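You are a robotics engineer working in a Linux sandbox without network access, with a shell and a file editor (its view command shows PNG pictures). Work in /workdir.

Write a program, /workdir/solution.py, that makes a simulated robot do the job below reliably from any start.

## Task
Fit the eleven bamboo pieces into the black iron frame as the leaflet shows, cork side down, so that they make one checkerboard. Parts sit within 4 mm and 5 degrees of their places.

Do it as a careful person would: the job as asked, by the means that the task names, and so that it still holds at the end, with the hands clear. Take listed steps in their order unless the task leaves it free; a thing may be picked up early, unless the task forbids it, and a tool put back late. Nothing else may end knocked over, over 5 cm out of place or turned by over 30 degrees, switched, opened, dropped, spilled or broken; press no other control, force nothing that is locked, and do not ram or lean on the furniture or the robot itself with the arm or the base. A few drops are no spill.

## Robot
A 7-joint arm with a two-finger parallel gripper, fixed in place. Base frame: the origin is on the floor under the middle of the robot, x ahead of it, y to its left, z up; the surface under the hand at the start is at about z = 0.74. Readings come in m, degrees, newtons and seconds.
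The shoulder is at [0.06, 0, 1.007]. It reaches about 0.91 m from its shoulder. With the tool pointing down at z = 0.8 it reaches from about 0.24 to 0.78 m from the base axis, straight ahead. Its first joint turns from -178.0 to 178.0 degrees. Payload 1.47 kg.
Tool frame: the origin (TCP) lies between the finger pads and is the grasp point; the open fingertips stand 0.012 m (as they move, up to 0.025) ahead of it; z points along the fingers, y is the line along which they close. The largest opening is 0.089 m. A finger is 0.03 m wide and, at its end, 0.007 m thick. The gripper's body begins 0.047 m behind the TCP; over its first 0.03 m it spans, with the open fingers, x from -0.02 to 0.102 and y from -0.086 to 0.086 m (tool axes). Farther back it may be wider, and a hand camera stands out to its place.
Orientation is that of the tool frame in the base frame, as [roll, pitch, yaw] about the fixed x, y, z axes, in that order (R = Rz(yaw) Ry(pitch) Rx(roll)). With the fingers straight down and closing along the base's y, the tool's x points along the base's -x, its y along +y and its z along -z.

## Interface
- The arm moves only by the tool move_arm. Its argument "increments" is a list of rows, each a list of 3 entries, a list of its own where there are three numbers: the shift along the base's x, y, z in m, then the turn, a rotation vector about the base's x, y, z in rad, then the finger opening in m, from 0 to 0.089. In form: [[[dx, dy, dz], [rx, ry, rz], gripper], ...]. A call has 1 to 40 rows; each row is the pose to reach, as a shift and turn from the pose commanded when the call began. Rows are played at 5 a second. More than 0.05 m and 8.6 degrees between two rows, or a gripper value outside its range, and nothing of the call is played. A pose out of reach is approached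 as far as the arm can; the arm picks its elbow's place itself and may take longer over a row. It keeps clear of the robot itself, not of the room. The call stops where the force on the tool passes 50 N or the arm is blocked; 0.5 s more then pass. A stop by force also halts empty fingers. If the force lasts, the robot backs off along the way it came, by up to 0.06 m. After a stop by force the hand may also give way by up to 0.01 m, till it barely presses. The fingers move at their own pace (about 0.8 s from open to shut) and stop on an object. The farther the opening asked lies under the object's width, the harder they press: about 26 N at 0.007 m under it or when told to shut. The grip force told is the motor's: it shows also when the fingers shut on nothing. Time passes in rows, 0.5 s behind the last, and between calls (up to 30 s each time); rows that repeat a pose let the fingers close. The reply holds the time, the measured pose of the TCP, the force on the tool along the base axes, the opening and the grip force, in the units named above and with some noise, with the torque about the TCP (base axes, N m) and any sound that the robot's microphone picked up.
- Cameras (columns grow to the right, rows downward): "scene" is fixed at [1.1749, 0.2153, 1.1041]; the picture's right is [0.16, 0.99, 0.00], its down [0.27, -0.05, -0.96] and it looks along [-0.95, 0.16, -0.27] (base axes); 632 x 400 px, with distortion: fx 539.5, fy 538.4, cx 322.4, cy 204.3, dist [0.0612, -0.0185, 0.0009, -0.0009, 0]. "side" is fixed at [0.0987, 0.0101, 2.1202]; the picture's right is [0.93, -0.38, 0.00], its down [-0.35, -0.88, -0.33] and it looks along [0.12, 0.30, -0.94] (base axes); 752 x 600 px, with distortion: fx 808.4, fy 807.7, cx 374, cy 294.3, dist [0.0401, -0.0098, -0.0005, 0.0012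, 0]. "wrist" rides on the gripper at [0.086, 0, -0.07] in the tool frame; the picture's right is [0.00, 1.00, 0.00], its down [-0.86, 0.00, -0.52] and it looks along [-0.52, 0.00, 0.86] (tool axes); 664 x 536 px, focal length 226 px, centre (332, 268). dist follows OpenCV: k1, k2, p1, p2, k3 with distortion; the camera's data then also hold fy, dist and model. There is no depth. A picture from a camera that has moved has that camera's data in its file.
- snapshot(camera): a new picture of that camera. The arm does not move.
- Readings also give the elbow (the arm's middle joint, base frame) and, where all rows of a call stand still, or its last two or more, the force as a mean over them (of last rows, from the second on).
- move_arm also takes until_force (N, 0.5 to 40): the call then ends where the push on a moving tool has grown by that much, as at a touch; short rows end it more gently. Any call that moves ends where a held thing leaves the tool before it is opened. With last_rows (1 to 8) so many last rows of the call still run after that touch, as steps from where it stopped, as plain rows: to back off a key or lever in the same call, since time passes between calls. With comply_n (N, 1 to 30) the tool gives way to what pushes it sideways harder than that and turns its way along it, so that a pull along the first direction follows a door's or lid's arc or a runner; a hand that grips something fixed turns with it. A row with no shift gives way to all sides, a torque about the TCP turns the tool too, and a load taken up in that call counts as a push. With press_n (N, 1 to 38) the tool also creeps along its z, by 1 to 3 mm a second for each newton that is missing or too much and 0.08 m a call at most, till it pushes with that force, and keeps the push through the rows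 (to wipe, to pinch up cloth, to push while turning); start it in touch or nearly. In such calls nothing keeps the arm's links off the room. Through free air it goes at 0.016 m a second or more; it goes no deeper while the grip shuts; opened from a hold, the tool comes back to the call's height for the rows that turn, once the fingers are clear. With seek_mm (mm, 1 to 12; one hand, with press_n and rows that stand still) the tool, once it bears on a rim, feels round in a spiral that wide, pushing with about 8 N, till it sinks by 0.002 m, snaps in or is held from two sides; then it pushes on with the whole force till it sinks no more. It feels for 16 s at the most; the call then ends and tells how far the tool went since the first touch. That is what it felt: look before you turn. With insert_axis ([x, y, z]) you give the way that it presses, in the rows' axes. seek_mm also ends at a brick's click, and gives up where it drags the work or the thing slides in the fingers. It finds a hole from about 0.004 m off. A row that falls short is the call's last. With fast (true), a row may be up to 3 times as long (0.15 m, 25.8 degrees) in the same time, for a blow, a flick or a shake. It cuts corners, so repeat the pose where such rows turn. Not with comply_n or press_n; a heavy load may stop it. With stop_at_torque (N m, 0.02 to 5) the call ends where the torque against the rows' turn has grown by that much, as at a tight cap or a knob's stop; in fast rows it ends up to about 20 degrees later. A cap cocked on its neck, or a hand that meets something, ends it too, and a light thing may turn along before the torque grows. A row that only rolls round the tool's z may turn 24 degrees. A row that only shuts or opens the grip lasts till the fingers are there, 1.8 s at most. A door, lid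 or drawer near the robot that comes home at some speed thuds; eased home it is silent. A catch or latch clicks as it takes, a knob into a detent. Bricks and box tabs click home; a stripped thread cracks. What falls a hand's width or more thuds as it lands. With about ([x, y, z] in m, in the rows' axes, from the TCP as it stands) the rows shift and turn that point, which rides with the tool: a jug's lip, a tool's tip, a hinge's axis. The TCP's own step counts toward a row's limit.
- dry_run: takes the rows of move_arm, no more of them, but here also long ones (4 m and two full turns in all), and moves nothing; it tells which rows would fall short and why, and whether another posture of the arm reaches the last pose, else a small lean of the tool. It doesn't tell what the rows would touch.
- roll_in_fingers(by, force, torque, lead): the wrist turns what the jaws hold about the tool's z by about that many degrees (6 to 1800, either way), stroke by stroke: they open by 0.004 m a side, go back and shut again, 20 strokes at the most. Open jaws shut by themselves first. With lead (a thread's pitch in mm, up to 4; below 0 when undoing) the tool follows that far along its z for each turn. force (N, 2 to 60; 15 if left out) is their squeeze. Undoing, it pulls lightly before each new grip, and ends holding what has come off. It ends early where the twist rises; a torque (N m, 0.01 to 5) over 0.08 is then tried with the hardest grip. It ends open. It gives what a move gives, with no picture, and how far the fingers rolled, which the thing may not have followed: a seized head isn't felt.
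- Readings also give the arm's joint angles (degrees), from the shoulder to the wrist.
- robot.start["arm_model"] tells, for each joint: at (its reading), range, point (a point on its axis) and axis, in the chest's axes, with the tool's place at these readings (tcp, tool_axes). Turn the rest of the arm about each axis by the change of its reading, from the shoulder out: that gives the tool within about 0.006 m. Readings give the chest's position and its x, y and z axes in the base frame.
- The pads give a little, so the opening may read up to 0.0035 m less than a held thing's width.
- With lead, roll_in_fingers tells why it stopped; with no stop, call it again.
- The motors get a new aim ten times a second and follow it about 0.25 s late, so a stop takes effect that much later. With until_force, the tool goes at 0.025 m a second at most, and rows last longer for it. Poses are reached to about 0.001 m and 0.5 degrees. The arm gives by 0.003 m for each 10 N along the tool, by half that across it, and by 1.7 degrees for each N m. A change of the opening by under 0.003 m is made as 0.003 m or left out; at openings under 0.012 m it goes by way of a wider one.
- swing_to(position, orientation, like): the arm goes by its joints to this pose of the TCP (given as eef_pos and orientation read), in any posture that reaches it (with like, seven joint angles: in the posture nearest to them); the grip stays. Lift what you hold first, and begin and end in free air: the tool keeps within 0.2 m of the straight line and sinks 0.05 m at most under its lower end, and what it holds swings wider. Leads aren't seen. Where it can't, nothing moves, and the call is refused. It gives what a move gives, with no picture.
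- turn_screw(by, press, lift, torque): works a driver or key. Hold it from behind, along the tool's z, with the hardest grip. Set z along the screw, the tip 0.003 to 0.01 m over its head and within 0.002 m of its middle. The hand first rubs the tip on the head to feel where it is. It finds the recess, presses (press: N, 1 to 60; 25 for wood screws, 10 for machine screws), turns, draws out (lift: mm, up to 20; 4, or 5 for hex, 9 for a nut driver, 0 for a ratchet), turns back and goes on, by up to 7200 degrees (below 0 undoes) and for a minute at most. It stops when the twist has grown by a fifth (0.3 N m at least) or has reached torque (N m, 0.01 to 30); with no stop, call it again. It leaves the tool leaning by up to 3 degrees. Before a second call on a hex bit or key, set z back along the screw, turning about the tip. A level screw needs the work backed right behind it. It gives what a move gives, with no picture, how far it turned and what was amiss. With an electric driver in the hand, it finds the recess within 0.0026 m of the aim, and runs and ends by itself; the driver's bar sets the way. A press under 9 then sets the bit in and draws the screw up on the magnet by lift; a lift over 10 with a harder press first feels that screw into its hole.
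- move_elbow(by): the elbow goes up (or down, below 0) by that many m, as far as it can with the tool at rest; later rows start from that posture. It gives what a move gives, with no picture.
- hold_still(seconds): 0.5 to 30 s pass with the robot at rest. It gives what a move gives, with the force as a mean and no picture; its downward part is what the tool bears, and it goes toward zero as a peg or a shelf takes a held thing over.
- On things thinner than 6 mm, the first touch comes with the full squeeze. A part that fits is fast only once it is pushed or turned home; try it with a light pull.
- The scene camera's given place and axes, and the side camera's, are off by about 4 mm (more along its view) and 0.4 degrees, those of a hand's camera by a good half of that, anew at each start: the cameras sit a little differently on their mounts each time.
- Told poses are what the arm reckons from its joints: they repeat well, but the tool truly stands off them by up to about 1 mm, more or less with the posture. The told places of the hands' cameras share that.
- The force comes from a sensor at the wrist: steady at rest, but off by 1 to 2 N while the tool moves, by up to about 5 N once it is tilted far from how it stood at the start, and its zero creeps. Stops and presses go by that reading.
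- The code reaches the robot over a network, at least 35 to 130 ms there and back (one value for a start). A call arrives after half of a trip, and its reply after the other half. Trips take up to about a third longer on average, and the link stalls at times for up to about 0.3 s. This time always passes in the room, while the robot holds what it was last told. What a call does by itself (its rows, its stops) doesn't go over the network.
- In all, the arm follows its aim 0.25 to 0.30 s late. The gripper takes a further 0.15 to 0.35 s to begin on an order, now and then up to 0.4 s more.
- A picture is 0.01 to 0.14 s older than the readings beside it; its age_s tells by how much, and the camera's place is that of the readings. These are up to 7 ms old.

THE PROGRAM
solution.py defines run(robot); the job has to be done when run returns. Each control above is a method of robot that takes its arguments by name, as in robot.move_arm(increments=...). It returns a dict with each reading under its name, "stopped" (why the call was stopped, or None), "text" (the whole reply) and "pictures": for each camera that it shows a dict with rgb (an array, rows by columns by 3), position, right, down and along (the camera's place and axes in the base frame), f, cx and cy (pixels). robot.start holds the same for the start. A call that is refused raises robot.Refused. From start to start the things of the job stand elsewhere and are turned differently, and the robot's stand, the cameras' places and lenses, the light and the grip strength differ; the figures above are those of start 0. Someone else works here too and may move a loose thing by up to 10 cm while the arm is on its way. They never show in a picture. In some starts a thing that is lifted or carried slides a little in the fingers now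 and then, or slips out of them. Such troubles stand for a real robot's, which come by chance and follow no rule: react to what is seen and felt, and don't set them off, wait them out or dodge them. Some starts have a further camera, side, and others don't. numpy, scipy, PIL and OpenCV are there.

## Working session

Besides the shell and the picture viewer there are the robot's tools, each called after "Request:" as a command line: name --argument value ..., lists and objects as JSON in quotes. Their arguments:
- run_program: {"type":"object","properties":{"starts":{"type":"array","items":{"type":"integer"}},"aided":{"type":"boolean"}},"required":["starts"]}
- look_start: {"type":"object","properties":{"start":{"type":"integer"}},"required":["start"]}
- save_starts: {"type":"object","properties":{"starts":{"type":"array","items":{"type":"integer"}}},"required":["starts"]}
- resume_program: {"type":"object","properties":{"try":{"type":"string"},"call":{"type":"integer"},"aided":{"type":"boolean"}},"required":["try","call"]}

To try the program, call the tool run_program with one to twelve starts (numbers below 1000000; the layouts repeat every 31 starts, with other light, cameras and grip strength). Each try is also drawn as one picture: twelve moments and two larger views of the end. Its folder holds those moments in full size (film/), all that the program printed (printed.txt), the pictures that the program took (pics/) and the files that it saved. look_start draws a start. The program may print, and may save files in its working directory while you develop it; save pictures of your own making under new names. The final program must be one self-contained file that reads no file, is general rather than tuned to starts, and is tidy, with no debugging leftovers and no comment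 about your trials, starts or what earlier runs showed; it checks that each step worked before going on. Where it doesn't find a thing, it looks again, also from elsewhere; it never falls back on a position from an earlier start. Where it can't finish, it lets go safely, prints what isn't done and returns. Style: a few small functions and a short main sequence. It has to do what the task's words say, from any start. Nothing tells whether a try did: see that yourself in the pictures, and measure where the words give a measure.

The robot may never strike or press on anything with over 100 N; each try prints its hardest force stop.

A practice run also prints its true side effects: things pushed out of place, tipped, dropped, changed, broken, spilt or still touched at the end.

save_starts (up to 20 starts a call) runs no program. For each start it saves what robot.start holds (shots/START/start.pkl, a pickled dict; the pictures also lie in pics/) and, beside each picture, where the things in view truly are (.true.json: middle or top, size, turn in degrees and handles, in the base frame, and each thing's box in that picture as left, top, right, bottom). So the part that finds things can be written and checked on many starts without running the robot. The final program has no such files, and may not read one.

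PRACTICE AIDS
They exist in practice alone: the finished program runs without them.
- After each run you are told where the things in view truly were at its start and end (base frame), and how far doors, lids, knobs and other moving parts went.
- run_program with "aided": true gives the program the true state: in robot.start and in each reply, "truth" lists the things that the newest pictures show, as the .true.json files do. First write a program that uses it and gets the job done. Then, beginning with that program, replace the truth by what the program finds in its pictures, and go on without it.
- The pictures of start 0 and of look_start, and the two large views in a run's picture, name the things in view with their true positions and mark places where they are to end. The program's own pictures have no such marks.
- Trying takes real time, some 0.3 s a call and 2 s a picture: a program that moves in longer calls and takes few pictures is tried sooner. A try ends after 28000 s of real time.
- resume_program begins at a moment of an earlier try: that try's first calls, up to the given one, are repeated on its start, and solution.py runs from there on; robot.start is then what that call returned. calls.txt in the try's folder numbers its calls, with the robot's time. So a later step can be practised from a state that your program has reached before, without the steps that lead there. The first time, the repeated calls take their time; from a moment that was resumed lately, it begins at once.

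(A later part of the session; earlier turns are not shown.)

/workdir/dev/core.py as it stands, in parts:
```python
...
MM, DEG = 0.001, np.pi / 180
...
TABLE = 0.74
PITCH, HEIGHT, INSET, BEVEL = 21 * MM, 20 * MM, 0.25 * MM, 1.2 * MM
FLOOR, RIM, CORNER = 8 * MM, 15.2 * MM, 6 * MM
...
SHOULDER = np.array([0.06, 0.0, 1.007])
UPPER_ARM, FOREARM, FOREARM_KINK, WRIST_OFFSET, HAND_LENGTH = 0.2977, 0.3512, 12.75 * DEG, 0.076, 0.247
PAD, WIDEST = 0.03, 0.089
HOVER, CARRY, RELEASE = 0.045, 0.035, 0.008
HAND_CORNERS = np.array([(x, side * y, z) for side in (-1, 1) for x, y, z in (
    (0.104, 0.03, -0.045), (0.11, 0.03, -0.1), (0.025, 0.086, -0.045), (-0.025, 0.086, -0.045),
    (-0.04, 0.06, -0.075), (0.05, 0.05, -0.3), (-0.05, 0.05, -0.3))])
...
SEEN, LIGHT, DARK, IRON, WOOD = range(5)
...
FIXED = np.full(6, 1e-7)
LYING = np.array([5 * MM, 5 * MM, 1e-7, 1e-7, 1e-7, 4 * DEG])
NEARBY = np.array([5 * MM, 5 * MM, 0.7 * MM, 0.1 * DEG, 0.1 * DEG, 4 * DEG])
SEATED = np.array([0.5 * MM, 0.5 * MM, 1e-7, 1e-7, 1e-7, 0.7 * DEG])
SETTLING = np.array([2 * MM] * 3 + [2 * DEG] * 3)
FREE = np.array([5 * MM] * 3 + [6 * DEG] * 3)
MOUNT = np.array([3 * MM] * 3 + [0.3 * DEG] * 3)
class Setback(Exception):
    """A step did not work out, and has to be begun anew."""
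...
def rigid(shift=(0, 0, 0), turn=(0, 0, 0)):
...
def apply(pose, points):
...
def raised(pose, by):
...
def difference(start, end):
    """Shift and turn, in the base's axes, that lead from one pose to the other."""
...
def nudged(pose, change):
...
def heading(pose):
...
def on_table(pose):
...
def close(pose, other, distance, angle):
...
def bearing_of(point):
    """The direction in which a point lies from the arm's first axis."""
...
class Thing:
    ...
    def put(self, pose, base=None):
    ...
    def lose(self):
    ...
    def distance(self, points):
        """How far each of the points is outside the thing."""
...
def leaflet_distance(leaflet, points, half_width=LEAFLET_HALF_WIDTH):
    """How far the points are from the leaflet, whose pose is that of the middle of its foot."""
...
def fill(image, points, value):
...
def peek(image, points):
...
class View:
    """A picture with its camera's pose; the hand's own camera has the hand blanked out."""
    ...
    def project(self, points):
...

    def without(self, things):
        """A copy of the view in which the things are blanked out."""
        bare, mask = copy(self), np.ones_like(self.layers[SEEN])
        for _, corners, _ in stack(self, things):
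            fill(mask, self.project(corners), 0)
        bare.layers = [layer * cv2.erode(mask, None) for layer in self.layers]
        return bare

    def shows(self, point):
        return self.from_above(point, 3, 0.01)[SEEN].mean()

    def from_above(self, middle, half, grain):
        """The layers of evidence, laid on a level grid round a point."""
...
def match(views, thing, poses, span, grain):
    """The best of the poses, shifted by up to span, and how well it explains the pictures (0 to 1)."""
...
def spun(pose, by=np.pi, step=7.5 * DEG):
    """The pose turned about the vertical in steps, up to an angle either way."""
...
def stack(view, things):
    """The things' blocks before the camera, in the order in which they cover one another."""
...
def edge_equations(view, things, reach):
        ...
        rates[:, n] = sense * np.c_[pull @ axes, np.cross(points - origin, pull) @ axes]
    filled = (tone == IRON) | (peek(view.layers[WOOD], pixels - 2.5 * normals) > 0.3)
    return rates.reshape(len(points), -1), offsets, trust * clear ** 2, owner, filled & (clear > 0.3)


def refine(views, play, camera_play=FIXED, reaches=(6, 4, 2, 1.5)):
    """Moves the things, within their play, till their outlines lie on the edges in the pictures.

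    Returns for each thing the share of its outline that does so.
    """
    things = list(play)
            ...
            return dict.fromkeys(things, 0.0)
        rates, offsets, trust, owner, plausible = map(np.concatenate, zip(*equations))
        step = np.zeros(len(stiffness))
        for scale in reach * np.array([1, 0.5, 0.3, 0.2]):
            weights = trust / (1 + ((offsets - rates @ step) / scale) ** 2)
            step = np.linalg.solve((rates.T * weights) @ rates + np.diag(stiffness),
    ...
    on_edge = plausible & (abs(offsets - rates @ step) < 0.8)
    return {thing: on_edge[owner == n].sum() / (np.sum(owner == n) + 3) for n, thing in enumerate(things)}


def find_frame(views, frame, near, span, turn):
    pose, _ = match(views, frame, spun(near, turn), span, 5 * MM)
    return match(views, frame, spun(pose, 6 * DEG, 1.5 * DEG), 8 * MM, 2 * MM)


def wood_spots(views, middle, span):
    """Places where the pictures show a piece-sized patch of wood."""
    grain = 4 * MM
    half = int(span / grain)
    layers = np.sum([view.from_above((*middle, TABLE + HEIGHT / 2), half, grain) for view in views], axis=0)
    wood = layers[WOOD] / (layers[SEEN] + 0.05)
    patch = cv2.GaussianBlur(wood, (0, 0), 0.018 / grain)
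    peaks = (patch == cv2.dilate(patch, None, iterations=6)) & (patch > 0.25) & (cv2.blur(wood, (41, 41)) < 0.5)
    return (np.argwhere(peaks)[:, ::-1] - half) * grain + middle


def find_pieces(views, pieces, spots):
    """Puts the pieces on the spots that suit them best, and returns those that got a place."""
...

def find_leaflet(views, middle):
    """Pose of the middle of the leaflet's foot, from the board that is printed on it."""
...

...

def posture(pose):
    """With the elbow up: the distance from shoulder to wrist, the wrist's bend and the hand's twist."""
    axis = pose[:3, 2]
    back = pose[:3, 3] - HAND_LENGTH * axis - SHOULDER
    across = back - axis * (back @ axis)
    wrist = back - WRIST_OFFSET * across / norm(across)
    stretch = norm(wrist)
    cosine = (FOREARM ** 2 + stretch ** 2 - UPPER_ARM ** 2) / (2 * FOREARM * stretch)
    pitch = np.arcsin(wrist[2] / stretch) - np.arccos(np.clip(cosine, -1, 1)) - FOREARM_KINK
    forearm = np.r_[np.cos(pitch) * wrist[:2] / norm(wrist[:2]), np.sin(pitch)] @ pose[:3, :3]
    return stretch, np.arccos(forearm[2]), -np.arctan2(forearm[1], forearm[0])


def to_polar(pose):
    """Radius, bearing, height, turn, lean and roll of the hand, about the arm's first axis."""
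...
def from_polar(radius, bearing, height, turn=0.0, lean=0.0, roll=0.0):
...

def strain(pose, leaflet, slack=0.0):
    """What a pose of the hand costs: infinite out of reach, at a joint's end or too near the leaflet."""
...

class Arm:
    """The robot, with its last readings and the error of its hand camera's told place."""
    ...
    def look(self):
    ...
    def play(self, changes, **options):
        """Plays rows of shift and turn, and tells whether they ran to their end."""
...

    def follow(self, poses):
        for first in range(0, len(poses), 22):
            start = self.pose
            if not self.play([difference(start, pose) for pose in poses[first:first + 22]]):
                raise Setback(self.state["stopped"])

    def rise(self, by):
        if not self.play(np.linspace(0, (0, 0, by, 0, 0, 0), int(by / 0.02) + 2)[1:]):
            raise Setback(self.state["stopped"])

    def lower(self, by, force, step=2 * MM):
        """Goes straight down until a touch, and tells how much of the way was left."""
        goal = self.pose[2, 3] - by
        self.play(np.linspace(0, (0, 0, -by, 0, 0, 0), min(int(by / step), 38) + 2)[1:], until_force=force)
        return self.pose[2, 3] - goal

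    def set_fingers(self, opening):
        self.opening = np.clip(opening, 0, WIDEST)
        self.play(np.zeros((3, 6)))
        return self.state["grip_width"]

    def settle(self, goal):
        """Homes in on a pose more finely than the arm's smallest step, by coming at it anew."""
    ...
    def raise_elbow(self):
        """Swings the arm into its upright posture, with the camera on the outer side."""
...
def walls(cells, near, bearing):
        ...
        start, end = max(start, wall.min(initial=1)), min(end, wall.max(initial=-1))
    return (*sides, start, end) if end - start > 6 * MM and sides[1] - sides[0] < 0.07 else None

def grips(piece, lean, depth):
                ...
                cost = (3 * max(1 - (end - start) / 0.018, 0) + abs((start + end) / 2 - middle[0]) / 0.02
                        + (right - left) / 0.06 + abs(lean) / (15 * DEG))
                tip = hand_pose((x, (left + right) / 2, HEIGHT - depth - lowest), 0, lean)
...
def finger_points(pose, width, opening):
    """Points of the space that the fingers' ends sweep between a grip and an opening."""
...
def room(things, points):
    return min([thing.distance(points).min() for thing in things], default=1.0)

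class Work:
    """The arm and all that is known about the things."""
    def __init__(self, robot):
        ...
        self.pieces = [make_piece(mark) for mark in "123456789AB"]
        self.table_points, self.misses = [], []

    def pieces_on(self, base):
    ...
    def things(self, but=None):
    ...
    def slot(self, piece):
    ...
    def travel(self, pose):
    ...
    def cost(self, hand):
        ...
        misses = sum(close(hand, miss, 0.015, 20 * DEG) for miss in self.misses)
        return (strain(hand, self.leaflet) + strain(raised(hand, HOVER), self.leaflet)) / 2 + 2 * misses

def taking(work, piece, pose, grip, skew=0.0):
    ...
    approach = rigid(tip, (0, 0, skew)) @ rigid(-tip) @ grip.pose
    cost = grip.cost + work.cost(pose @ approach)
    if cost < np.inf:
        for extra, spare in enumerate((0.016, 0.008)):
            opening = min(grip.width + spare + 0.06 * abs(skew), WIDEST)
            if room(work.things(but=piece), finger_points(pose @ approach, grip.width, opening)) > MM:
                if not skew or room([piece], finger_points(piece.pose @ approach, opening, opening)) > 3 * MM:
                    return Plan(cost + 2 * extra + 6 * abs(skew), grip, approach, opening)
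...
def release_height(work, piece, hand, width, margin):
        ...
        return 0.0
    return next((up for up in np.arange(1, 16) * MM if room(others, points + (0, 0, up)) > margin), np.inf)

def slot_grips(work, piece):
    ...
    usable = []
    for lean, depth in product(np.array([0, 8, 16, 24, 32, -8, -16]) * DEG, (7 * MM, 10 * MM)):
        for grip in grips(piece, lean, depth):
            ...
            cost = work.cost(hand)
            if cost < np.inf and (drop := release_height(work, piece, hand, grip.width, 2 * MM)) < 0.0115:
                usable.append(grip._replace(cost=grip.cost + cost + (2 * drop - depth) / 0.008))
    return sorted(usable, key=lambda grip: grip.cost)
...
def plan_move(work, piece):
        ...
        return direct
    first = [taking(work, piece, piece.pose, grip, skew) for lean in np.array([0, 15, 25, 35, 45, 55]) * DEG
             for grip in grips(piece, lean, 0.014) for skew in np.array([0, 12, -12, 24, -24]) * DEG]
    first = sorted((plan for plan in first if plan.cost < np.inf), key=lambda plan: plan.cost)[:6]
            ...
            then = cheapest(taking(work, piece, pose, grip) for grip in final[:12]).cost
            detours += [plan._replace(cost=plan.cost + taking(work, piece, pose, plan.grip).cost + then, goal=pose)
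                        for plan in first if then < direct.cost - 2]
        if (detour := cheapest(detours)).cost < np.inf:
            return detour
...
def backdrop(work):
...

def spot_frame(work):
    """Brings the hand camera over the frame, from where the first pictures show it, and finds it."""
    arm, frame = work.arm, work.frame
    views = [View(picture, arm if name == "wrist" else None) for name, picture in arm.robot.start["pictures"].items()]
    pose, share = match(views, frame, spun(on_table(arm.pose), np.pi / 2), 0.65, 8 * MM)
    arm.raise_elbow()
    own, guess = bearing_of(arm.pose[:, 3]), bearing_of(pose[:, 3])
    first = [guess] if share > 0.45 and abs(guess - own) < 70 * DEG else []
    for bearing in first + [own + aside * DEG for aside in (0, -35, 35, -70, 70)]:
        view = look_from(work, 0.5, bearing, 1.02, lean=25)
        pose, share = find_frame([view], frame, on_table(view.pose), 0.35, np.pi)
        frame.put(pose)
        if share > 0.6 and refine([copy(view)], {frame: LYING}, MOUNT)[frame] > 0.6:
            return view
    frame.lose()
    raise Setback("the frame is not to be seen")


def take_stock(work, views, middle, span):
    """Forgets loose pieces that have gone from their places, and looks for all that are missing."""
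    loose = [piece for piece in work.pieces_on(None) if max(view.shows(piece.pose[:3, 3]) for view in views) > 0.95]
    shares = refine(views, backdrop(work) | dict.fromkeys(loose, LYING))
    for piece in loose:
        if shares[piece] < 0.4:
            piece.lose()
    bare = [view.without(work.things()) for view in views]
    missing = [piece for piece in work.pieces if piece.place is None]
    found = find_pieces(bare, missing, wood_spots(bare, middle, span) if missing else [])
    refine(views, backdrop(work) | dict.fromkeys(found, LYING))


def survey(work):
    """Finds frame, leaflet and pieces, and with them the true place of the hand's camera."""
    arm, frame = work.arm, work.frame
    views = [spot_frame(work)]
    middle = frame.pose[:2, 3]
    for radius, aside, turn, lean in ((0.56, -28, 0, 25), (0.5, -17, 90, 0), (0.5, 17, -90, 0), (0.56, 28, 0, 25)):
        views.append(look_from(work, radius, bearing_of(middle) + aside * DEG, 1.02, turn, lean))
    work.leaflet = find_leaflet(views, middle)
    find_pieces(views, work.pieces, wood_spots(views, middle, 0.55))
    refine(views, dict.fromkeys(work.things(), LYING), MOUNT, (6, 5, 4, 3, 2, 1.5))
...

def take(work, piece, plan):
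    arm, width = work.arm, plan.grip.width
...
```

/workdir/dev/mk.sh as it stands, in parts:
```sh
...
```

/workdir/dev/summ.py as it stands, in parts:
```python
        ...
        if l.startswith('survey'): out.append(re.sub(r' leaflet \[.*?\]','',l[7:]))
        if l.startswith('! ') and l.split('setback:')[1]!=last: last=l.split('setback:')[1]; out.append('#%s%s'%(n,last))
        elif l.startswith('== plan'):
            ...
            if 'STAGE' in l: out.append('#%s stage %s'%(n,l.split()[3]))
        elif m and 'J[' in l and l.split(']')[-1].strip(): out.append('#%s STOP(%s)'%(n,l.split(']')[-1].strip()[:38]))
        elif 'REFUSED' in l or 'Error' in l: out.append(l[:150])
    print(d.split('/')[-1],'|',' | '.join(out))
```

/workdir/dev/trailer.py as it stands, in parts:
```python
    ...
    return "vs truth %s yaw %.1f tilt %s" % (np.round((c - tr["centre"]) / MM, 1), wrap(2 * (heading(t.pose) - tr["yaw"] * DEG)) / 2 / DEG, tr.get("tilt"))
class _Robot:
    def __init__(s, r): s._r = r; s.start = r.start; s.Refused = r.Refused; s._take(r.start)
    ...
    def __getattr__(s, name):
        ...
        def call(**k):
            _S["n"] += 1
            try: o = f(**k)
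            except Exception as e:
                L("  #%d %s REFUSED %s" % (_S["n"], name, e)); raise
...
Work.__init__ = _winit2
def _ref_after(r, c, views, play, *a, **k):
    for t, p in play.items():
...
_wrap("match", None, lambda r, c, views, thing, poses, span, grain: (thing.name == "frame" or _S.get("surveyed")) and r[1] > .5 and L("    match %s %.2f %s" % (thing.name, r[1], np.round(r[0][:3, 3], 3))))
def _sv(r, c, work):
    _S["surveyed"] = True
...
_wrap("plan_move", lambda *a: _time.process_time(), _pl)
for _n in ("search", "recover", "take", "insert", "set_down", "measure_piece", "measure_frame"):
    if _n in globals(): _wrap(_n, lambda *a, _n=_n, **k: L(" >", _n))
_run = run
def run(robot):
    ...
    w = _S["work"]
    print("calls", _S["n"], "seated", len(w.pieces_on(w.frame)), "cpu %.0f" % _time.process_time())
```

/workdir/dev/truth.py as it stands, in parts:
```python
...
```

View /workdir/dev/g.png

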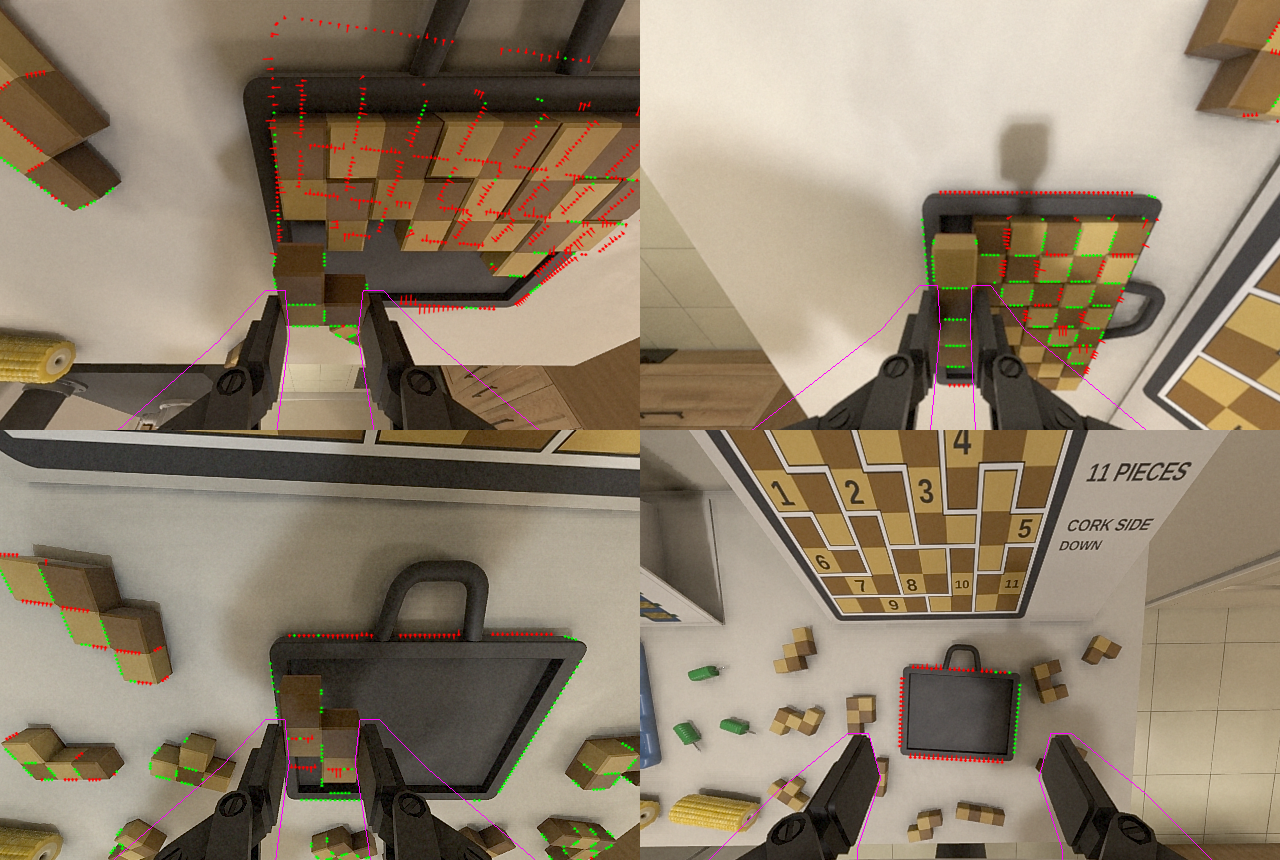

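```bash
cd /workdir/dev
cp core.py core_v2.py; cat > ed2.py <<'E'
s=open('core.py').read()
def rep(a,b,n=1):
    global s
    assert s.count(a)==n,(s.count(a),a); s=s.replace(a,b)
def between(a,b,new):
    global s
    i=s.index(a); j=s.index(b,i); s=s[:i]+new+s[j:]
between('    def without(self','    def shows','''    def without(self, things):
        """A copy of the view in which the cells that the things account for are faded out."""
        tones = np.zeros(self.rgb.shape[:2], np.uint8)
        for _, corners, tone in stack(self, things):
            fill(tones, self.project(corners), tone)
        known = sum(cv2.dilate(np.float32(tones == tone), None) * self.layers[tone] for tone in (LIGHT, DARK))
        bare = copy(self)
        bare.layers = [layer * (1 - 0.88 * known) for layer in self.layers]
        return bare

''')
rep('''    filled = (tone == IRON) | (peek(view.layers[WOOD], pixels - 2.5 * normals) > 0.3)
    return rates.reshape(len(points), -1), offsets, trust * clear ** 2, owner, filled & (clear > 0.3)
''','''    filled = (tone == IRON) | (peek(view.layers[WOOD], pixels - 2.5 * normals) > 0.3)
    own = abs(rates[np.arange(len(points)), owner])
    groups = 2 * owner + (own[:, 0] > own[:, 1])
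    return rates.reshape(len(points), -1), offsets, trust, clear, groups, filled & (clear > 0.3)
''')
rep('''    Returns for each thing the share of its outline that does so.
''','''    Returns for each thing the share of its edges that do so, of those that run lengthwise
    or of those that run across, whichever is less.
''')
rep('rates, offsets, trust, owner, plausible = map','rates, offsets, trust, clear, groups, plausible = map')
rep('weights = trust / (1 +','weights = trust * clear ** 2 / (1 +')
rep('''    return {thing: on_edge[owner == n].sum() / (np.sum(owner == n) + 3) for n, thing in enumerate(things)}
''','''    hits, counts = (np.bincount(groups, np.sqrt(trust) * part, 2 * len(things)) for part in (on_edge, 1))
    return dict(zip(things, ((hits + 0.4) / (counts + 1.6)).reshape(-1, 2).min(1)))


def best_fit(views, thing, poses, plays, camera_play=FIXED):
    """Refines the thing from each of the poses, leaves it at the best fit, and returns that share."""
    fits = []
    for pose in poses:
        thing.put(pose, thing.base)
        fits.append((refine([copy(view) for view in views], plays, camera_play)[thing], thing.pose))
    share, pose = max(fits, key=lambda fit: fit[0])
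    thing.put(pose, thing.base)
    return share
''')
rep('''def find_frame(views, frame, near, span, turn):
    pose, _ = match(views, frame, spun(near, turn), span, 5 * MM)
    return match(views, frame, spun(pose, 6 * DEG, 1.5 * DEG), 8 * MM, 2 * MM)
''','''def find_frame(views, frame, near, span, turn):
    pose, _ = match(views, frame, spun(near, turn), span, 5 * MM)
    return match(views, frame, spun(pose, 6 * DEG, 1.5 * DEG), 8 * MM, 2 * MM)[0]


def handle_side(views, frame):
    """The frame's pose or the opposite one, whichever has its handle on something dark."""
    def darkness(pose):
        points = apply(pose, np.mean(frame.blocks[1:], axis=1))
        return sum(peek(view.layers[IRON] - view.layers[WOOD], view.project(points)).sum() for view in views)
    return max(frame.pose, frame.pose @ rigid(turn=(0, 0, np.pi)), key=darkness)
''')
rep('''def wood_spots(views, middle, span):
    """Places where the pictures show a piece-sized patch of wood."""
    grain = 4 * MM
    half = int(span / grain)
    layers = np.sum([view.from_above((*middle, TABLE + HEIGHT / 2), half, grain) for view in views], axis=0)
    wood = layers[WOOD] / (layers[SEEN] + 0.05)
    patch = cv2.GaussianBlur(wood, (0, 0), 0.018 / grain)
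    peaks = (patch == cv2.dilate(patch, None, iterations=6)) & (patch > 0.25) & (cv2.blur(wood, (41, 41)) < 0.5)
''','''def wood_spots(views, middle, span):
    """Places where the pictures show a piece-sized patch of wood."""
    grain = 4 * MM
    half = int(span / grain)
    layers = np.sum([view.from_above((*middle, TABLE + HEIGHT / 2), half, grain) for view in views], axis=0)
    wood = layers[WOOD] / np.maximum(layers[SEEN], 1)
    patch = cv2.GaussianBlur(wood, (0, 0), 0.018 / grain)
    peaks = (patch == cv2.dilate(patch, None, iterations=6)) & (patch > 0.25) & (cv2.blur(wood, (41, 41)) < 0.5)
''')
rep('''def find_leaflet(views''','''def fallen_poses(views, piece, spots):
    """The likeliest poses of a piece that may lie aslant, on its side or on top of other things."""
    offers = []
    for turn in np.array([(0, 0, 0), (1, 0, 0), (-1, 0, 0), (0, 1, 0), (0, -1, 0)]) * np.pi / 2:
        face = rigid(turn=turn)
        corners = apply(face, np.vstack(piece.blocks))
        foot = np.r_[corners[:, :2].mean(0), corners[:, 2].min()]
        for spot, up in product(spots, (0, 0.014, 0.028) if np.ptp(corners[:, 2]) < 0.045 else ()):
            poses = [pose @ rigid(-foot) @ face for pose in spun(rigid((*spot, TABLE + up)), step=12 * DEG)]
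            offers.append(match(views, piece, poses, 0.035, 2.5 * MM))
    steps = np.vstack([np.zeros(6), np.eye(6)[2:], -np.eye(6)[2:]]) * (0, 0, 0.03, 1, 1, 0.6)
    for pose, _ in sorted(offers, key=lambda offer: -offer[1])[:5]:
        for size in np.array([12, 12, 12, 8, 8, 8, 4, 4, 4]) * DEG:
            pose, share = match(views, piece, [nudged(pose, size * step) for step in steps], 8 * MM, 1.5 * MM)
        if share > 0.5:
            yield pose


def find_leaflet(views''')
between('def posture(pose)','def to_polar','''def posture(pose):
    """The distance from shoulder to wrist, the wrist's bend and the hand's twist, for a pose."""
    x, y, along = (pose[:3, 3] - SHOULDER) @ pose[:3, :3] - (0, 0, HAND_LENGTH)
    across = np.hypot(x, y) - WRIST_OFFSET
    stretch = np.hypot(across, along)
    cosine = (FOREARM ** 2 + stretch ** 2 - UPPER_ARM ** 2) / (2 * FOREARM * stretch)
    bend = np.arctan2(across, along) - np.arccos(np.clip(cosine, -1, 1)) - FOREARM_KINK
    return stretch, bend, -np.arctan2(y, x)


''')
between('def strain(pose','class Arm:','''def margins(pose, leaflet):
    """Room left for reach, wrist, leaflet and table: ample from 1 up, and none at 0."""
    stretch, bend, twist = posture(pose)
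    corners = apply(pose, HAND_CORNERS)
    clear = 1.0 if leaflet is None else leaflet_distance(leaflet, corners).min()
    return np.array([(UPPER_ARM + FOREARM - 0.009 - stretch) / 0.02, (bend + 15 * DEG) / (30 * DEG),
                     (164 * DEG - abs(twist)) / (15 * DEG), (clear - 0.014) / 0.02,
                     (corners[:, 2].min() - TABLE - 0.025) / 0.01])


def strain(pose, leaflet):
    """What a pose of the hand costs; other leaflets may stand in a row with this one."""
    left = margins(pose, leaflet)
    row = 1.0 if leaflet is None else leaflet_distance(leaflet, apply(pose, HAND_CORNERS), half_width=1.0).min()
    return np.inf if left.min() < 0 else np.maximum(1 - left, 0).sum() + np.clip(1 - row / 0.03, 0, 3)


def route(start, end, leaflet):
    """Poses from start to end, round the arm's first axis, drawn back as far as the way needs it."""
    first, last = to_polar(start), to_polar(end)
    enough = min(0, margins(start, leaflet).min(), margins(end, leaflet).min()) - 0.2
    ways = []
    for limit in (1.0, 0.75, 0.7, 0.65, 0.6, 0.55, 0.5, 0.45, 0.4):
        corners = [first, np.r_[min(first[0], limit), first[1:]], np.r_[min(last[0], limit), last[1:]], last]
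        poses = []
        for a, b in zip(corners, corners[1:]):
            radius, bearing, height, turn, lean, roll = b - a
            count = max(norm((radius, bearing * max(a[0], b[0]), height)) / 0.035,
                        norm((bearing + turn, lean, roll)) / (7.5 * DEG))
            poses += [from_polar(*polar) for polar in np.linspace(a, b, int(np.ceil(count)) + 1)[1:]]
        ways.append((min([enough] + [margins(pose, leaflet).min() for pose in poses]), poses + [end]))
        if ways[-1][0] == enough:
            break
    return max(ways, key=lambda way: way[0])[1]


def backed_off(hand, by):
    """The pose from which the fingers come down along their pads' faces."""
    closing = hand[:3, 1]
    return rigid(by * ((0, 0, 1) - closing * closing[2])) @ hand


''')
between('    def follow(self','    def set_fingers','''    def follow(self, poses):
        for first in range(0, len(poses), 22):
            start, part = self.pose, poses[first:first + 22]
            if not self.play([difference(start, pose) for pose in part]):
                raise Setback(self.state["stopped"])
            if not close(self.pose, part[-1], 8 * MM, 4 * DEG):
                raise Setback("the arm fell short")

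    def rise(self, by):
        if not self.play(np.linspace(0, (0, 0, by, 0, 0, 0), int(by / 0.02) + 2)[1:]):
            raise Setback(self.state["stopped"])

    def feel_toward(self, goal, force, step=2 * MM):
        """Goes straight toward a pose until a touch, and tells how much higher it has stayed."""
        shift = goal[:3, 3] - self.pose[:3, 3]
        self.play(np.linspace(0, (*shift, 0, 0, 0), min(int(norm(shift) / step), 38) + 2)[1:], until_force=force)
        return self.pose[2, 3] - goal[2, 3]

    def lower(self, by, force, step=2 * MM):
        return self.feel_toward(raised(self.pose, -by), force, step)

''')
rep('''    return min([thing.distance(points).min() for thing in things], default=1.0)''','''    return min([thing.distance(points).min() for thing in things], default=1.0)''')
rep("sides[1] - sides[0] < 0.07 else None","sides[1] - sides[0] < WIDEST - 4 * MM else None")
rep("+ (right - left) / 0.06 + abs","+ ((right - left) / 0.05) ** 2 + abs")
rep('''        return (strain(hand, self.leaflet) + strain(raised(hand, HOVER), self.leaflet)) / 2 + 2 * misses''','''        return (strain(hand, self.leaflet) + strain(backed_off(hand, HOVER), self.leaflet)) / 2 + 2 * misses''')
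rep('''    cost = grip.cost + work.cost(pose @ approach)
    if cost < np.inf:
        for extra, spare in enumerate((0.016, 0.008)):
            opening = min(grip.width + spare + 0.06 * abs(skew), WIDEST)
            if room(work.things(but=piece), finger_points(pose @ approach, grip.width, opening)) > MM:
''','''    hand = pose @ approach
    cost = grip.cost + work.cost(hand)
    if cost < np.inf and abs(hand[2, 1]) < 0.7:
        for extra, spare in enumerate((0.016, 0.008)):
            opening = min(grip.width + spare + 0.06 * abs(skew), WIDEST)
            points = finger_points(hand, grip.width, opening)
            if points[:, 2].min() > TABLE + MM and room(work.things(but=piece), points) > MM:
''')
rep("np.arange(1, 16) * MM if room","np.arange(1, 17) * MM if room")
rep("(7 * MM, 10 * MM)):","(9 * MM, 12 * MM)):")
rep("grip.width, 2 * MM)) < 0.0115:","grip.width, 2 * MM)) < 0.0155:")
rep("(2 * drop - depth) / 0.008))","(drop - 2 * depth) / 0.006 + 3))")
rep('''for lean in np.array([0, 15, 25, 35, 45, 55]) * DEG
''','''for lean in np.arange(-55, 56, 11) * DEG
''')
rep('''            detours += [plan._replace(cost=plan.cost + taking(work, piece, pose, plan.grip).cost + then, goal=pose)
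                        for plan in first if then < direct.cost - 2]
''','''            turn = norm(difference(piece.pose, pose)[3:])
            detours += [plan._replace(cost=plan.cost + taking(work, piece, pose, plan.grip).cost + turn + then, goal=pose)
                        for plan in first if then < direct.cost - 2]
''')
between('def spot_frame','def take(work','''def spot_frame(work):
    """Brings the hand camera over the frame, from where the first pictures show it, and finds it."""
    arm, frame = work.arm, work.frame
    views = [View(picture, arm if name == "wrist" else None) for name, picture in arm.robot.start["pictures"].items()]
    pose, share = match(views, frame, spun(on_table(arm.pose), np.pi / 2), 0.65, 8 * MM)
    arm.raise_elbow()
    own, guess = bearing_of(arm.pose[:, 3]), bearing_of(pose[:, 3])
    first = [guess] if share > 0.45 and abs(guess - own) < 70 * DEG else []
    for bearing in first + [own + aside * DEG for aside in (0, -35, 35, -70, 70)]:
        view = look_from(work, 0.5, bearing, 1.02, lean=25)
        pose = find_frame([view], frame, on_table(view.pose), 0.35, np.pi)
        if best_fit([view], frame, [pose], {frame: LYING}, MOUNT) > 0.55:
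            frame.put(pose)
            return view
    frame.lose()
    raise Setback("the frame is not to be seen")


def survey(work):
    """Finds frame, leaflet and pieces, and with them the true place of the hand's camera."""
    arm, frame = work.arm, work.frame
    views = [spot_frame(work)]
    middle = frame.pose[:2, 3]
    for radius, aside, turn, lean in ((0.56, -28, 0, 25), (0.5, -17, 90, 0), (0.5, 17, -90, 0), (0.56, 28, 0, 25)):
        views.append(look_from(work, radius, bearing_of(middle) + aside * DEG, 1.02, turn, lean))
    work.leaflet = find_leaflet(views, middle)
    find_pieces(views, work.pieces, wood_spots(views, middle, 0.55))
    refine(views, dict.fromkeys(work.things(), LYING), MOUNT, (6, 5, 4, 3, 2, 1.5))
    arm.mount_error = inv(views[0].told) @ views[0].pose
    frame.put(handle_side(views, frame))
    take_stock(work, views, middle, 0.55)
    work.table_points = [thing.pose[:2, 3] for thing in work.things()]


def track_frame(work, views):
    """Measures the frame and the pieces in it; a frame that was moved is looked for nearby."""
    frame, before = work.frame, on_table(work.frame.pose)
    poses = [before]
    if best_fit(views, frame, poses, backdrop(work) | {frame: NEARBY}) < 0.6:
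        bare = [view.without(work.pieces_on(None) + work.pieces_on(work.arm)) for view in views]
        poses.append(find_frame(bare, frame, before, 0.13, 60 * DEG))
        if best_fit(views, frame, poses, backdrop(work) | {frame: NEARBY}) < 0.4:
            frame.put(before)
            work.frame_in_doubt = True
            raise Setback("the frame is not where it was")
    refine(views, backdrop(work) | dict.fromkeys(work.pieces_on(frame), SEATED) | {frame: NEARBY})
    work.frame_in_doubt = False


def take_stock(work, views, middle, span):
    """Forgets loose pieces that have gone from their places, and looks for all that are missing."""
    def verify(pieces):
        shares = refine(views, backdrop(work) | dict.fromkeys(pieces, LYING))
        for piece in pieces:
            if shares[piece] < 0.5:
                piece.lose()

    verify([piece for piece in work.pieces_on(None) if max(view.shows(piece.pose[:3, 3]) for view in views) > 0.95])
    if work.missing:
        bare = [view.without(work.things()) for view in views]
        verify(find_pieces(bare, work.missing, wood_spots(bare, middle, span)))


def look_round(work, point):
    """Three pictures of a point on the table, from different sides."""
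    radius, bearing = norm(point - SHOULDER[:2]), bearing_of(point)
    radius = np.clip(radius - 0.03, 0.36, 0.6)
    return [look_from(work, radius - 0.05 * (side == 0), bearing + 0.05 / radius * side, 0.92, 70 * side)
            for side in (-1, 0, 1)]


def search(work, piece):
    """Looks for a piece round the place where it was last, and then over the whole table."""
    middle = work.frame.pose[:2, 3]
    points = [] if piece.last_seen is None else [piece.last_seen[:2, 3]]
    points += [from_polar(0.6, bearing_of(middle) + aside * DEG, 0)[:2, 3] for aside in (0, -30, 30)]
    for point in points:
        views = look_round(work, point)
        take_stock(work, views, point, 0.3)
        if piece.place is not None:
            return
        bare = [view.without(work.things()) for view in views]
        spots = sorted(wood_spots(bare, point, 0.25), key=lambda spot: norm(spot - point))[:2]
        poses = list(fallen_poses(bare, piece, [point, *spots]))
        if poses and best_fit(views, piece, poses, backdrop(work) | {piece: FREE}) > 0.5:
            if close(piece.pose, work.slot(piece), 2.5 * MM, 3 * DEG):
                piece.put(piece.pose, work.frame)
            return
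        piece.place = None
    raise Setback(f"{piece.name} is not to be seen")


def measure_piece(work, piece):
    """Measures a lying piece from close by, and tells whether it is still about where it was."""
    view, before = work.arm.look(), piece.pose
    bare = view.without(work.things(but=piece))
    pose, _ = match([bare], piece, spun(before, 20 * DEG, 4 * DEG), 0.025, 1.5 * MM)
    if best_fit([view], piece, [before, pose], backdrop(work) | {piece: NEARBY}) < 0.45:
        piece.put(before)
        piece.lose()
        raise Setback(f"{piece.name} is not where it was")
    return close(before, piece.pose, 6 * MM, 5 * DEG)


def measure_held(work, view, piece):
    """Between the pads a piece can slide, and turn about the line along which they close."""
    closing, before, hand = abs(piece.place[1, :3]), piece.pose, work.arm.pose
    plays = backdrop(work) | {piece: np.r_[3 * MM - 2 * MM * closing, 0.2 * DEG + 3 * DEG * closing]}
    if best_fit([view], piece, [before], plays) < 0.7:
        slides = product((0, -4 * MM, 4 * MM), (0, 3.5 * MM, 7 * MM, 10.5 * MM), (0, -8 * DEG, 8 * DEG))
        poses = [nudged(before, np.r_[along * hand[:3, 0] - (0, 0, down), turn * hand[:3, 1]])
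                 for along, down, turn in slides]
        if best_fit([view], piece, poses, plays) < 0.5:
            piece.put(before, work.arm)
            raise Setback(f"{piece.name} has slid in the fingers")


# ---------------------------------------------------------------- the job

''')
rep('''        self.table_points, self.misses = [], []
''','''        self.table_points, self.misses, self.frame_in_doubt = [], [], False

    @property
    def missing(self):
        return [piece for piece in self.pieces if piece.place is None]
''')
s=s[:s.index('def take(work')]+'''def lift(work, piece):
    lowest = apply(piece.pose, np.vstack(piece.blocks))[:, 2].min()
    work.arm.rise(max(TABLE + FLOOR + CARRY - lowest, 0.015))


def take(work, piece, plan):
    arm, width = work.arm, plan.grip.width
    hand = piece.pose @ plan.approach
    work.misses.append(hand)
    arm.follow([backed_off(hand, 0.028), backed_off(hand, 0.02)])
    if arm.feel_toward(hand, force=5) > 2 * MM:
        raise Setback(f"the fingers met something at {piece.name}")
    if not -3 * MM < arm.set_fingers(width - 0.009) - width < 5 * MM:
        raise Setback(f"the fingers did not close on {piece.name}")
    x, _, z = apply(inv(arm.pose), hand[:3, 3])
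    piece.last_seen, piece.base, piece.place = piece.pose, arm, rigid((x, 0, z)) @ inv(plan.grip.pose)
    work.misses.pop()
    lift(work, piece)


def let_go(work, piece, pose, base=None):
    arm = work.arm
    arm.set_fingers(arm.state["grip_width"] + RELEASE)
    piece.put(pose, base)
    arm.rise(0.035)


def set_down(work, piece, goal):
    work.travel(raised(goal, FLOOR + CARRY) @ inv(piece.place))
    work.arm.lower(FLOOR + CARRY - 0.015, force=3, step=5 * MM)
    work.arm.lower(piece.pose[2, 3] - goal[2, 3] + MM, force=3)
    let_go(work, piece, goal)


def hover_over_slot(work, piece):
    """Brings the held piece over its slot, and returns the pose of the hand that seats it."""
    for _ in range(4):
        hand = work.slot(piece) @ inv(piece.place)
        if margins(hand, work.leaflet).min() < -0.3:
            break
        work.travel(raised(hand, CARRY))
        view = work.arm.look()
        measure_held(work, view, piece)
        track_frame(work, [view])
        if close(hand, work.slot(piece) @ inv(piece.place), 4 * MM, 4 * DEG):
            return work.slot(piece) @ inv(piece.place)
    raise Setback(f"this grip does not bring {piece.name} to its slot")


def check_seat(work, piece):
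    view = work.arm.look()
    track_frame(work, [view])
    share = best_fit([view], piece, [work.slot(piece)], backdrop(work) | {piece: SETTLING})
    if share < 0.5 or not close(piece.pose, work.slot(piece), 2.5 * MM, 3 * DEG):
        piece.lose()
        raise Setback(f"{piece.name} does not sit in its slot")
    piece.place = rigid((*piece.place[:2, 3], FLOOR), (0, 0, heading(piece.place)))


def insert(work, piece):
    arm = work.arm
    for _ in range(3):
        hand = hover_over_slot(work, piece)
        arm.settle(raised(hand, HEIGHT + 4 * MM))
        height = min(release_height(work, piece, hand, arm.state["grip_width"], 0), 0.013)
        if height + arm.lower(arm.pose[2, 3] - hand[2, 3] - height, force=10, step=MM) < 0.0145:
            let_go(work, piece, work.slot(piece), work.frame)
            check_seat(work, piece)
            return
        lift(work, piece)
    work.misses.append(hand)
    raise Setback(f"{piece.name} did not go in")


def move_piece(work, piece):
    plan = plan_move(work, piece)
    work.arm.opening = plan.opening
    work.travel(backed_off(piece.pose @ plan.approach, HOVER))
    if measure_piece(work, piece):
        take(work, piece, plan)
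        if plan.goal is None:
            insert(work, piece)
        else:
            set_down(work, piece, plan.goal)


def recover(work):
    """After a setback: puts back what the hand still holds, lifts it clear and sets the arm upright."""
    arm = work.arm
    for piece in work.pieces_on(arm):
        if arm.holding:
            lift(work, piece)
            set_down(work, piece, piece.last_seen)
        else:
            piece.lose()
    arm.set_fingers(arm.state["grip_width"] + RELEASE)
    arm.rise(max(TABLE + 0.1 - arm.pose[2, 3], 0))
    if abs(arm.state["joint angles"][4]) > 45:
        arm.rise(0.12)
        arm.raise_elbow()


def next_step(work):
    """Does the next thing that is to be done, and tells whether the board is complete."""
    waiting = [piece for piece in work.pieces if piece.base is not work.frame]
    if work.frame.place is None:
        survey(work)
    elif work.frame_in_doubt:
        track_frame(work, look_round(work, work.frame.pose[:2, 3]))
    elif work.missing:
        search(work, work.missing[0])
    elif waiting:
        move_piece(work, waiting[0])
    else:
        return True
    return False


def run(robot):
    work, trouble, setbacks = Work(robot), None, 0
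    while setbacks < 8:
        try:
            if trouble:
                recover(work)
                trouble = None
            if next_step(work):
                break
        except (Setback, robot.Refused) as setback:
            trouble, setbacks = setback, setbacks + 1
    work.arm.rise(0.1)
'''
open('core.py','w').write(s)
E
python ed2.py && cat > t14.py <<'E'
"""fallen finder on logged search views"""
from off import *
def views_of(run,calls):
    w,_=load(run,calls[0]); return w,[load(run,c)[1] for c in calls]
for run,calls,k in (('011_start1',None,8),('011_start20',None,4)):
    looks=sorted(pickle.load(open(f'/workdir/runs/{run}/looks.pkl','rb'))); c0={'011_start1':150,'011_start20':87}[run]
    calls=[c for c in looks if c>c0][:2]; w,views=views_of(run,calls); p=w.pieces[k]; tr=w.truth[NAMES['123456789AB'[k]]+' bamboo piece']
    t0=time.time(); point=np.array(tr['centre'][:2])+(.01,.012)
    take_stock(w,views,point,.3); print('flat',p.place is not None,'missing',[q.name for q in w.missing])
    bare=[v.without(w.things(but=p)) for v in views]; spots=sorted(wood_spots(bare,point,.25),key=lambda s:norm(s-point))[:2]; print(np.round(spots,3))
    for pose in fallen_poses(bare,p,[point,*spots]):
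        sh=best_fit(views,p,[pose],backdrop(w)|{p:FREE}); print('  %.2f'%sh,np.round(apply(p.pose,np.array([0,0,.01])),3),'yaw %.0f tilt %.0f'%(heading(p.pose)/DEG,np.arccos(p.pose[2,2])/DEG),'| start',np.round(difference(p.pose,pose)/([MM]*3+[DEG]*3)))
    print(tr['centre'],tr['yaw'],tr.get('tilt'),'%.1fs'%(time.time()-t0))
E
python t14.py; (python t11.py 0 12 15 & python t11.py 20 9 26; wait)
```

```text
flat False missing ['piece 9']
[[ 0.536 -0.075]]
  0.74 [ 0.55  -0.055  0.778] yaw 51 tilt 90 | start [ 0. -1.  1.  0.  0. -0.]
  0.73 [ 0.55  -0.055  0.778] yaw 50 tilt 90 | start [ 0. -0.  1. -0.  0. -2.]
  0.63 [ 0.55  -0.055  0.778] yaw 50 tilt 2 | start [ 1. -0.  4.  2. -1. -2.]
  0.73 [ 0.55  -0.055  0.778] yaw 50 tilt 90 | start [ 1.  0.  3. -0. -0. -2.]
  0.77 [ 0.551 -0.055  0.778] yaw 50 tilt 3 | start [ 1.  0.  2.  2. -2. -2.]
[0.55, -0.055, 0.778] 50.0 0 1.0s
flat False missing ['piece 5']
[[ 0.651 -0.051]
 [ 0.707 -0.131]]
  0.83 [ 0.653 -0.056  0.763] yaw -59 tilt 8 | start [ 1. -0.  1. -0. -4. -1.]
  0.81 [ 0.653 -0.056  0.762] yaw -60 tilt 12 | start [ 1.  1.  2.  3. -3. -1.]
  0.81 [ 0.653 -0.056  0.762] yaw -59 tilt 12 | start [ 1.  1.  0.  2. -3. -1.]
  0.65 [ 0.648 -0.048  0.753] yaw -159 tilt 91 | start [ 0.  2. -0.  1. -4. -1.]
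  0.70 [ 0.647 -0.047  0.753] yaw 160 tilt 96 | start [ 0.  1.  1.  1. -3. -1.]
[0.653, -0.055, 0.762] -59.0 11 1.1s
20 L 13s 20/16/1.9 20/-0/0.7 21/-0/0.5 42/-0/1.0 20/-8/2.0 42/16/2.2 20/-0/2.3v12 42/-0/2.0v12 20/-16/2.7v13 20/-0/2.1v12 S42/44/11.0k12 42/0/2.0v12
9 L 11s S42/55/11.1k12 42/-0/0.0 20/-0/0.9 21/-8/1.1 42/32/4.0v1 41/-16/2.7v7 42/16/2.2 20/16/3.6v10 42/0/2.0v12 20/-0/1.5v12 20/-0/2.1v12 42/-0/2.1v12
26 L 16s 42/8/0.6 20/-8/4.5 21/-0/0.5 S42/33/13.0k-12 42/-0/1.0 20/-16/1.9 42/-16/2.1 20/-0/2.3v12 42/0/2.0v12 20/-0/1.5v12 20/-0/2.1v12 42/0/2.0v12
0 L 15s 42/-0/0.3 20/-0/0.7 20/-0/0.5 42/-0/1.0 20/-16/1.8 42/8/2.3 20/-0/2.3v12 42/-0/2.0v12 21/0/1.5v12 20/-0/2.1v12 42/16/4.1v13
12 L 17s 42/-0/0.0 20/0/0.7 21/-0/0.5 42/-0/1.0 20/-16/1.8 42/16/2.1 S62/44/16.7k24 20/-0/2.3v12 42/16/3.4v13 20/0/1.5v12 20/-0/2.1v12 42/-0/2.0v12
15 L 11s 42/8/1.1 20/0/0.7 21/-8/1.2 S62/44/13.2k-12 42/-8/1.7 20/24/2.7 42/8/2.3 20/24/4.7v9 42/8/2.8v13 20/-0/1.9v12 20/16/3.5v13 42/16/4.8v13
```

```bash
cd /workdir/dev; python - <<'E'
s=open('core.py').read()
s=s.replace('''        poses = list(fallen_poses(bare, piece, [point, *spots]))
        if poses and best_fit(views, piece, poses, backdrop(work) | {piece: FREE}) > 0.5:
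''','''        poses = list(fallen_poses(bare, piece, [point, *spots]))
        upright = [pose for pose in poses if pose[2, 2] > 0.6]
        if any(group and best_fit(views, piece, group, backdrop(work) | {piece: FREE}) > least
               for group, least in ((upright, 0.6), (poses, 0.5))):
''')
open('core.py','w').write(s)
s=open('trailer.py').read()
i=s.index('def _ref_after'); j=s.index('def _sv(')
s=s[:i]+'''def _bf(r, c, views, t, poses, *a):
    w = _S["work"]; rel = "slot " + _mm(difference(t.slot, t.place)) if t.base is w.frame else ""
    L("    fit %s n%d %.2f moved %s %s %s mytilt %.0f" % (t.name, len(poses), r, _mm(difference(poses[0], t.pose)), rel, _terr(t), np.arccos(min(t.pose[2, 2], 1)) / DEG))
_wrap("best_fit", None, _bf)
_wrap("track_frame", None, lambda r, c, w, views: L("    seats", " ".join("%d:%.1f,%.1f,%.1f" % (n + 1, *(difference(p.slot, p.place)[[0, 1, 5]] / (MM, MM, DEG))) for n, p in enumerate(w.pieces) if p.base is w.frame)))
_wrap("take_stock", None, lambda r, c, w, *a: L("    stock missing", [(p.name, _S["truth"].get(_tname(p), {}).get("centre"), _S["truth"].get(_tname(p), {}).get("tilt")) for p in w.missing]))
'''+s[j:]
s=s.replace('"measure_piece", "measure_frame"','"measure_piece", "check_seat", "next_step"').replace('''L(" >", _n))''','''_n != "next_step" and L(" >", _n))''')
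s=s.replace('''            try: o = f(**k)
''','''            try: o = _tamper(f, k) if name == "move_arm" else f(**k)
''').replace("class _Robot:","def _tamper(f, k): return f(**k)\nclass _Robot:")
s=s.replace('''"cpu %.0f" % _time.process_time())''','''"cpu %.0f" % _time.process_time())
    L("END seated", len(w.pieces_on(w.frame)))''')
open('trailer.py','w').write(s)
s=open('summ.py').read()
s=s.replace("elif 'REFUSED' in l or 'Error' in l:","elif 'REFUSED' in l or 'Error' in l or l.startswith('END') or l.startswith('DROP'):").replace("and l.split(']')[-1].strip():","and l.split(']')[-1].strip() and 'left the tool' not in l:").replace("l.split(']')[-1].strip()[:38]","re.sub('stopped in |the ','',l.split(']')[-1].strip())[:22]").replace("out.append('#%s%s'%(n,last))","out.append('#%s%s'%(n,re.sub(r'stopped in row \\d+: the held thing.*','SLIP',last)[:45]))").replace("re.sub(r' leaflet \\[.*?\\]','',l[7:])","re.sub(r'mount \\[.*?\\] | ?leaflet \\[.*?\\]| ?missing \\[\\]','',l[7:])")
open('summ.py','w').write(s)
E
cat > stress.py <<'E'

import random as _random
_DROPS = dict(left=5, p=0.35)
def _tamper(f, k):
    w = _S["work"]; rows = k["increments"]
    _random.seed(_S["n"] * 1000 + int(abs(w.arm.pose[0, 3]) * 1e4))
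    if not (w.pieces_on(w.arm) and w.arm.holding and len(rows) >= 6 and "until_force" not in k and _DROPS["left"] and _random.random() < _DROPS["p"]):
        return f(**k)
    _DROPS["left"] -= 1
    n = max(len(rows) - _random.choice([0, 1, 2, 2, 3, 3, 4, 5]), 3)
    wide = min(w.arm.state["grip_width"] + 0.012, WIDEST)
    f(increments=rows[:n - 2] + [[a, b, wide] for a, b, _ in rows[n - 2:n]])
    o = dict(f(increments=[[[0, 0, 0], [0, 0, 0], rows[0][2]]] * 3)); o["stopped"] = "stopped in row 1: the held thing left the tool (test)"
    return o
E
./mk.sh trailer.py
```

```text
built
```

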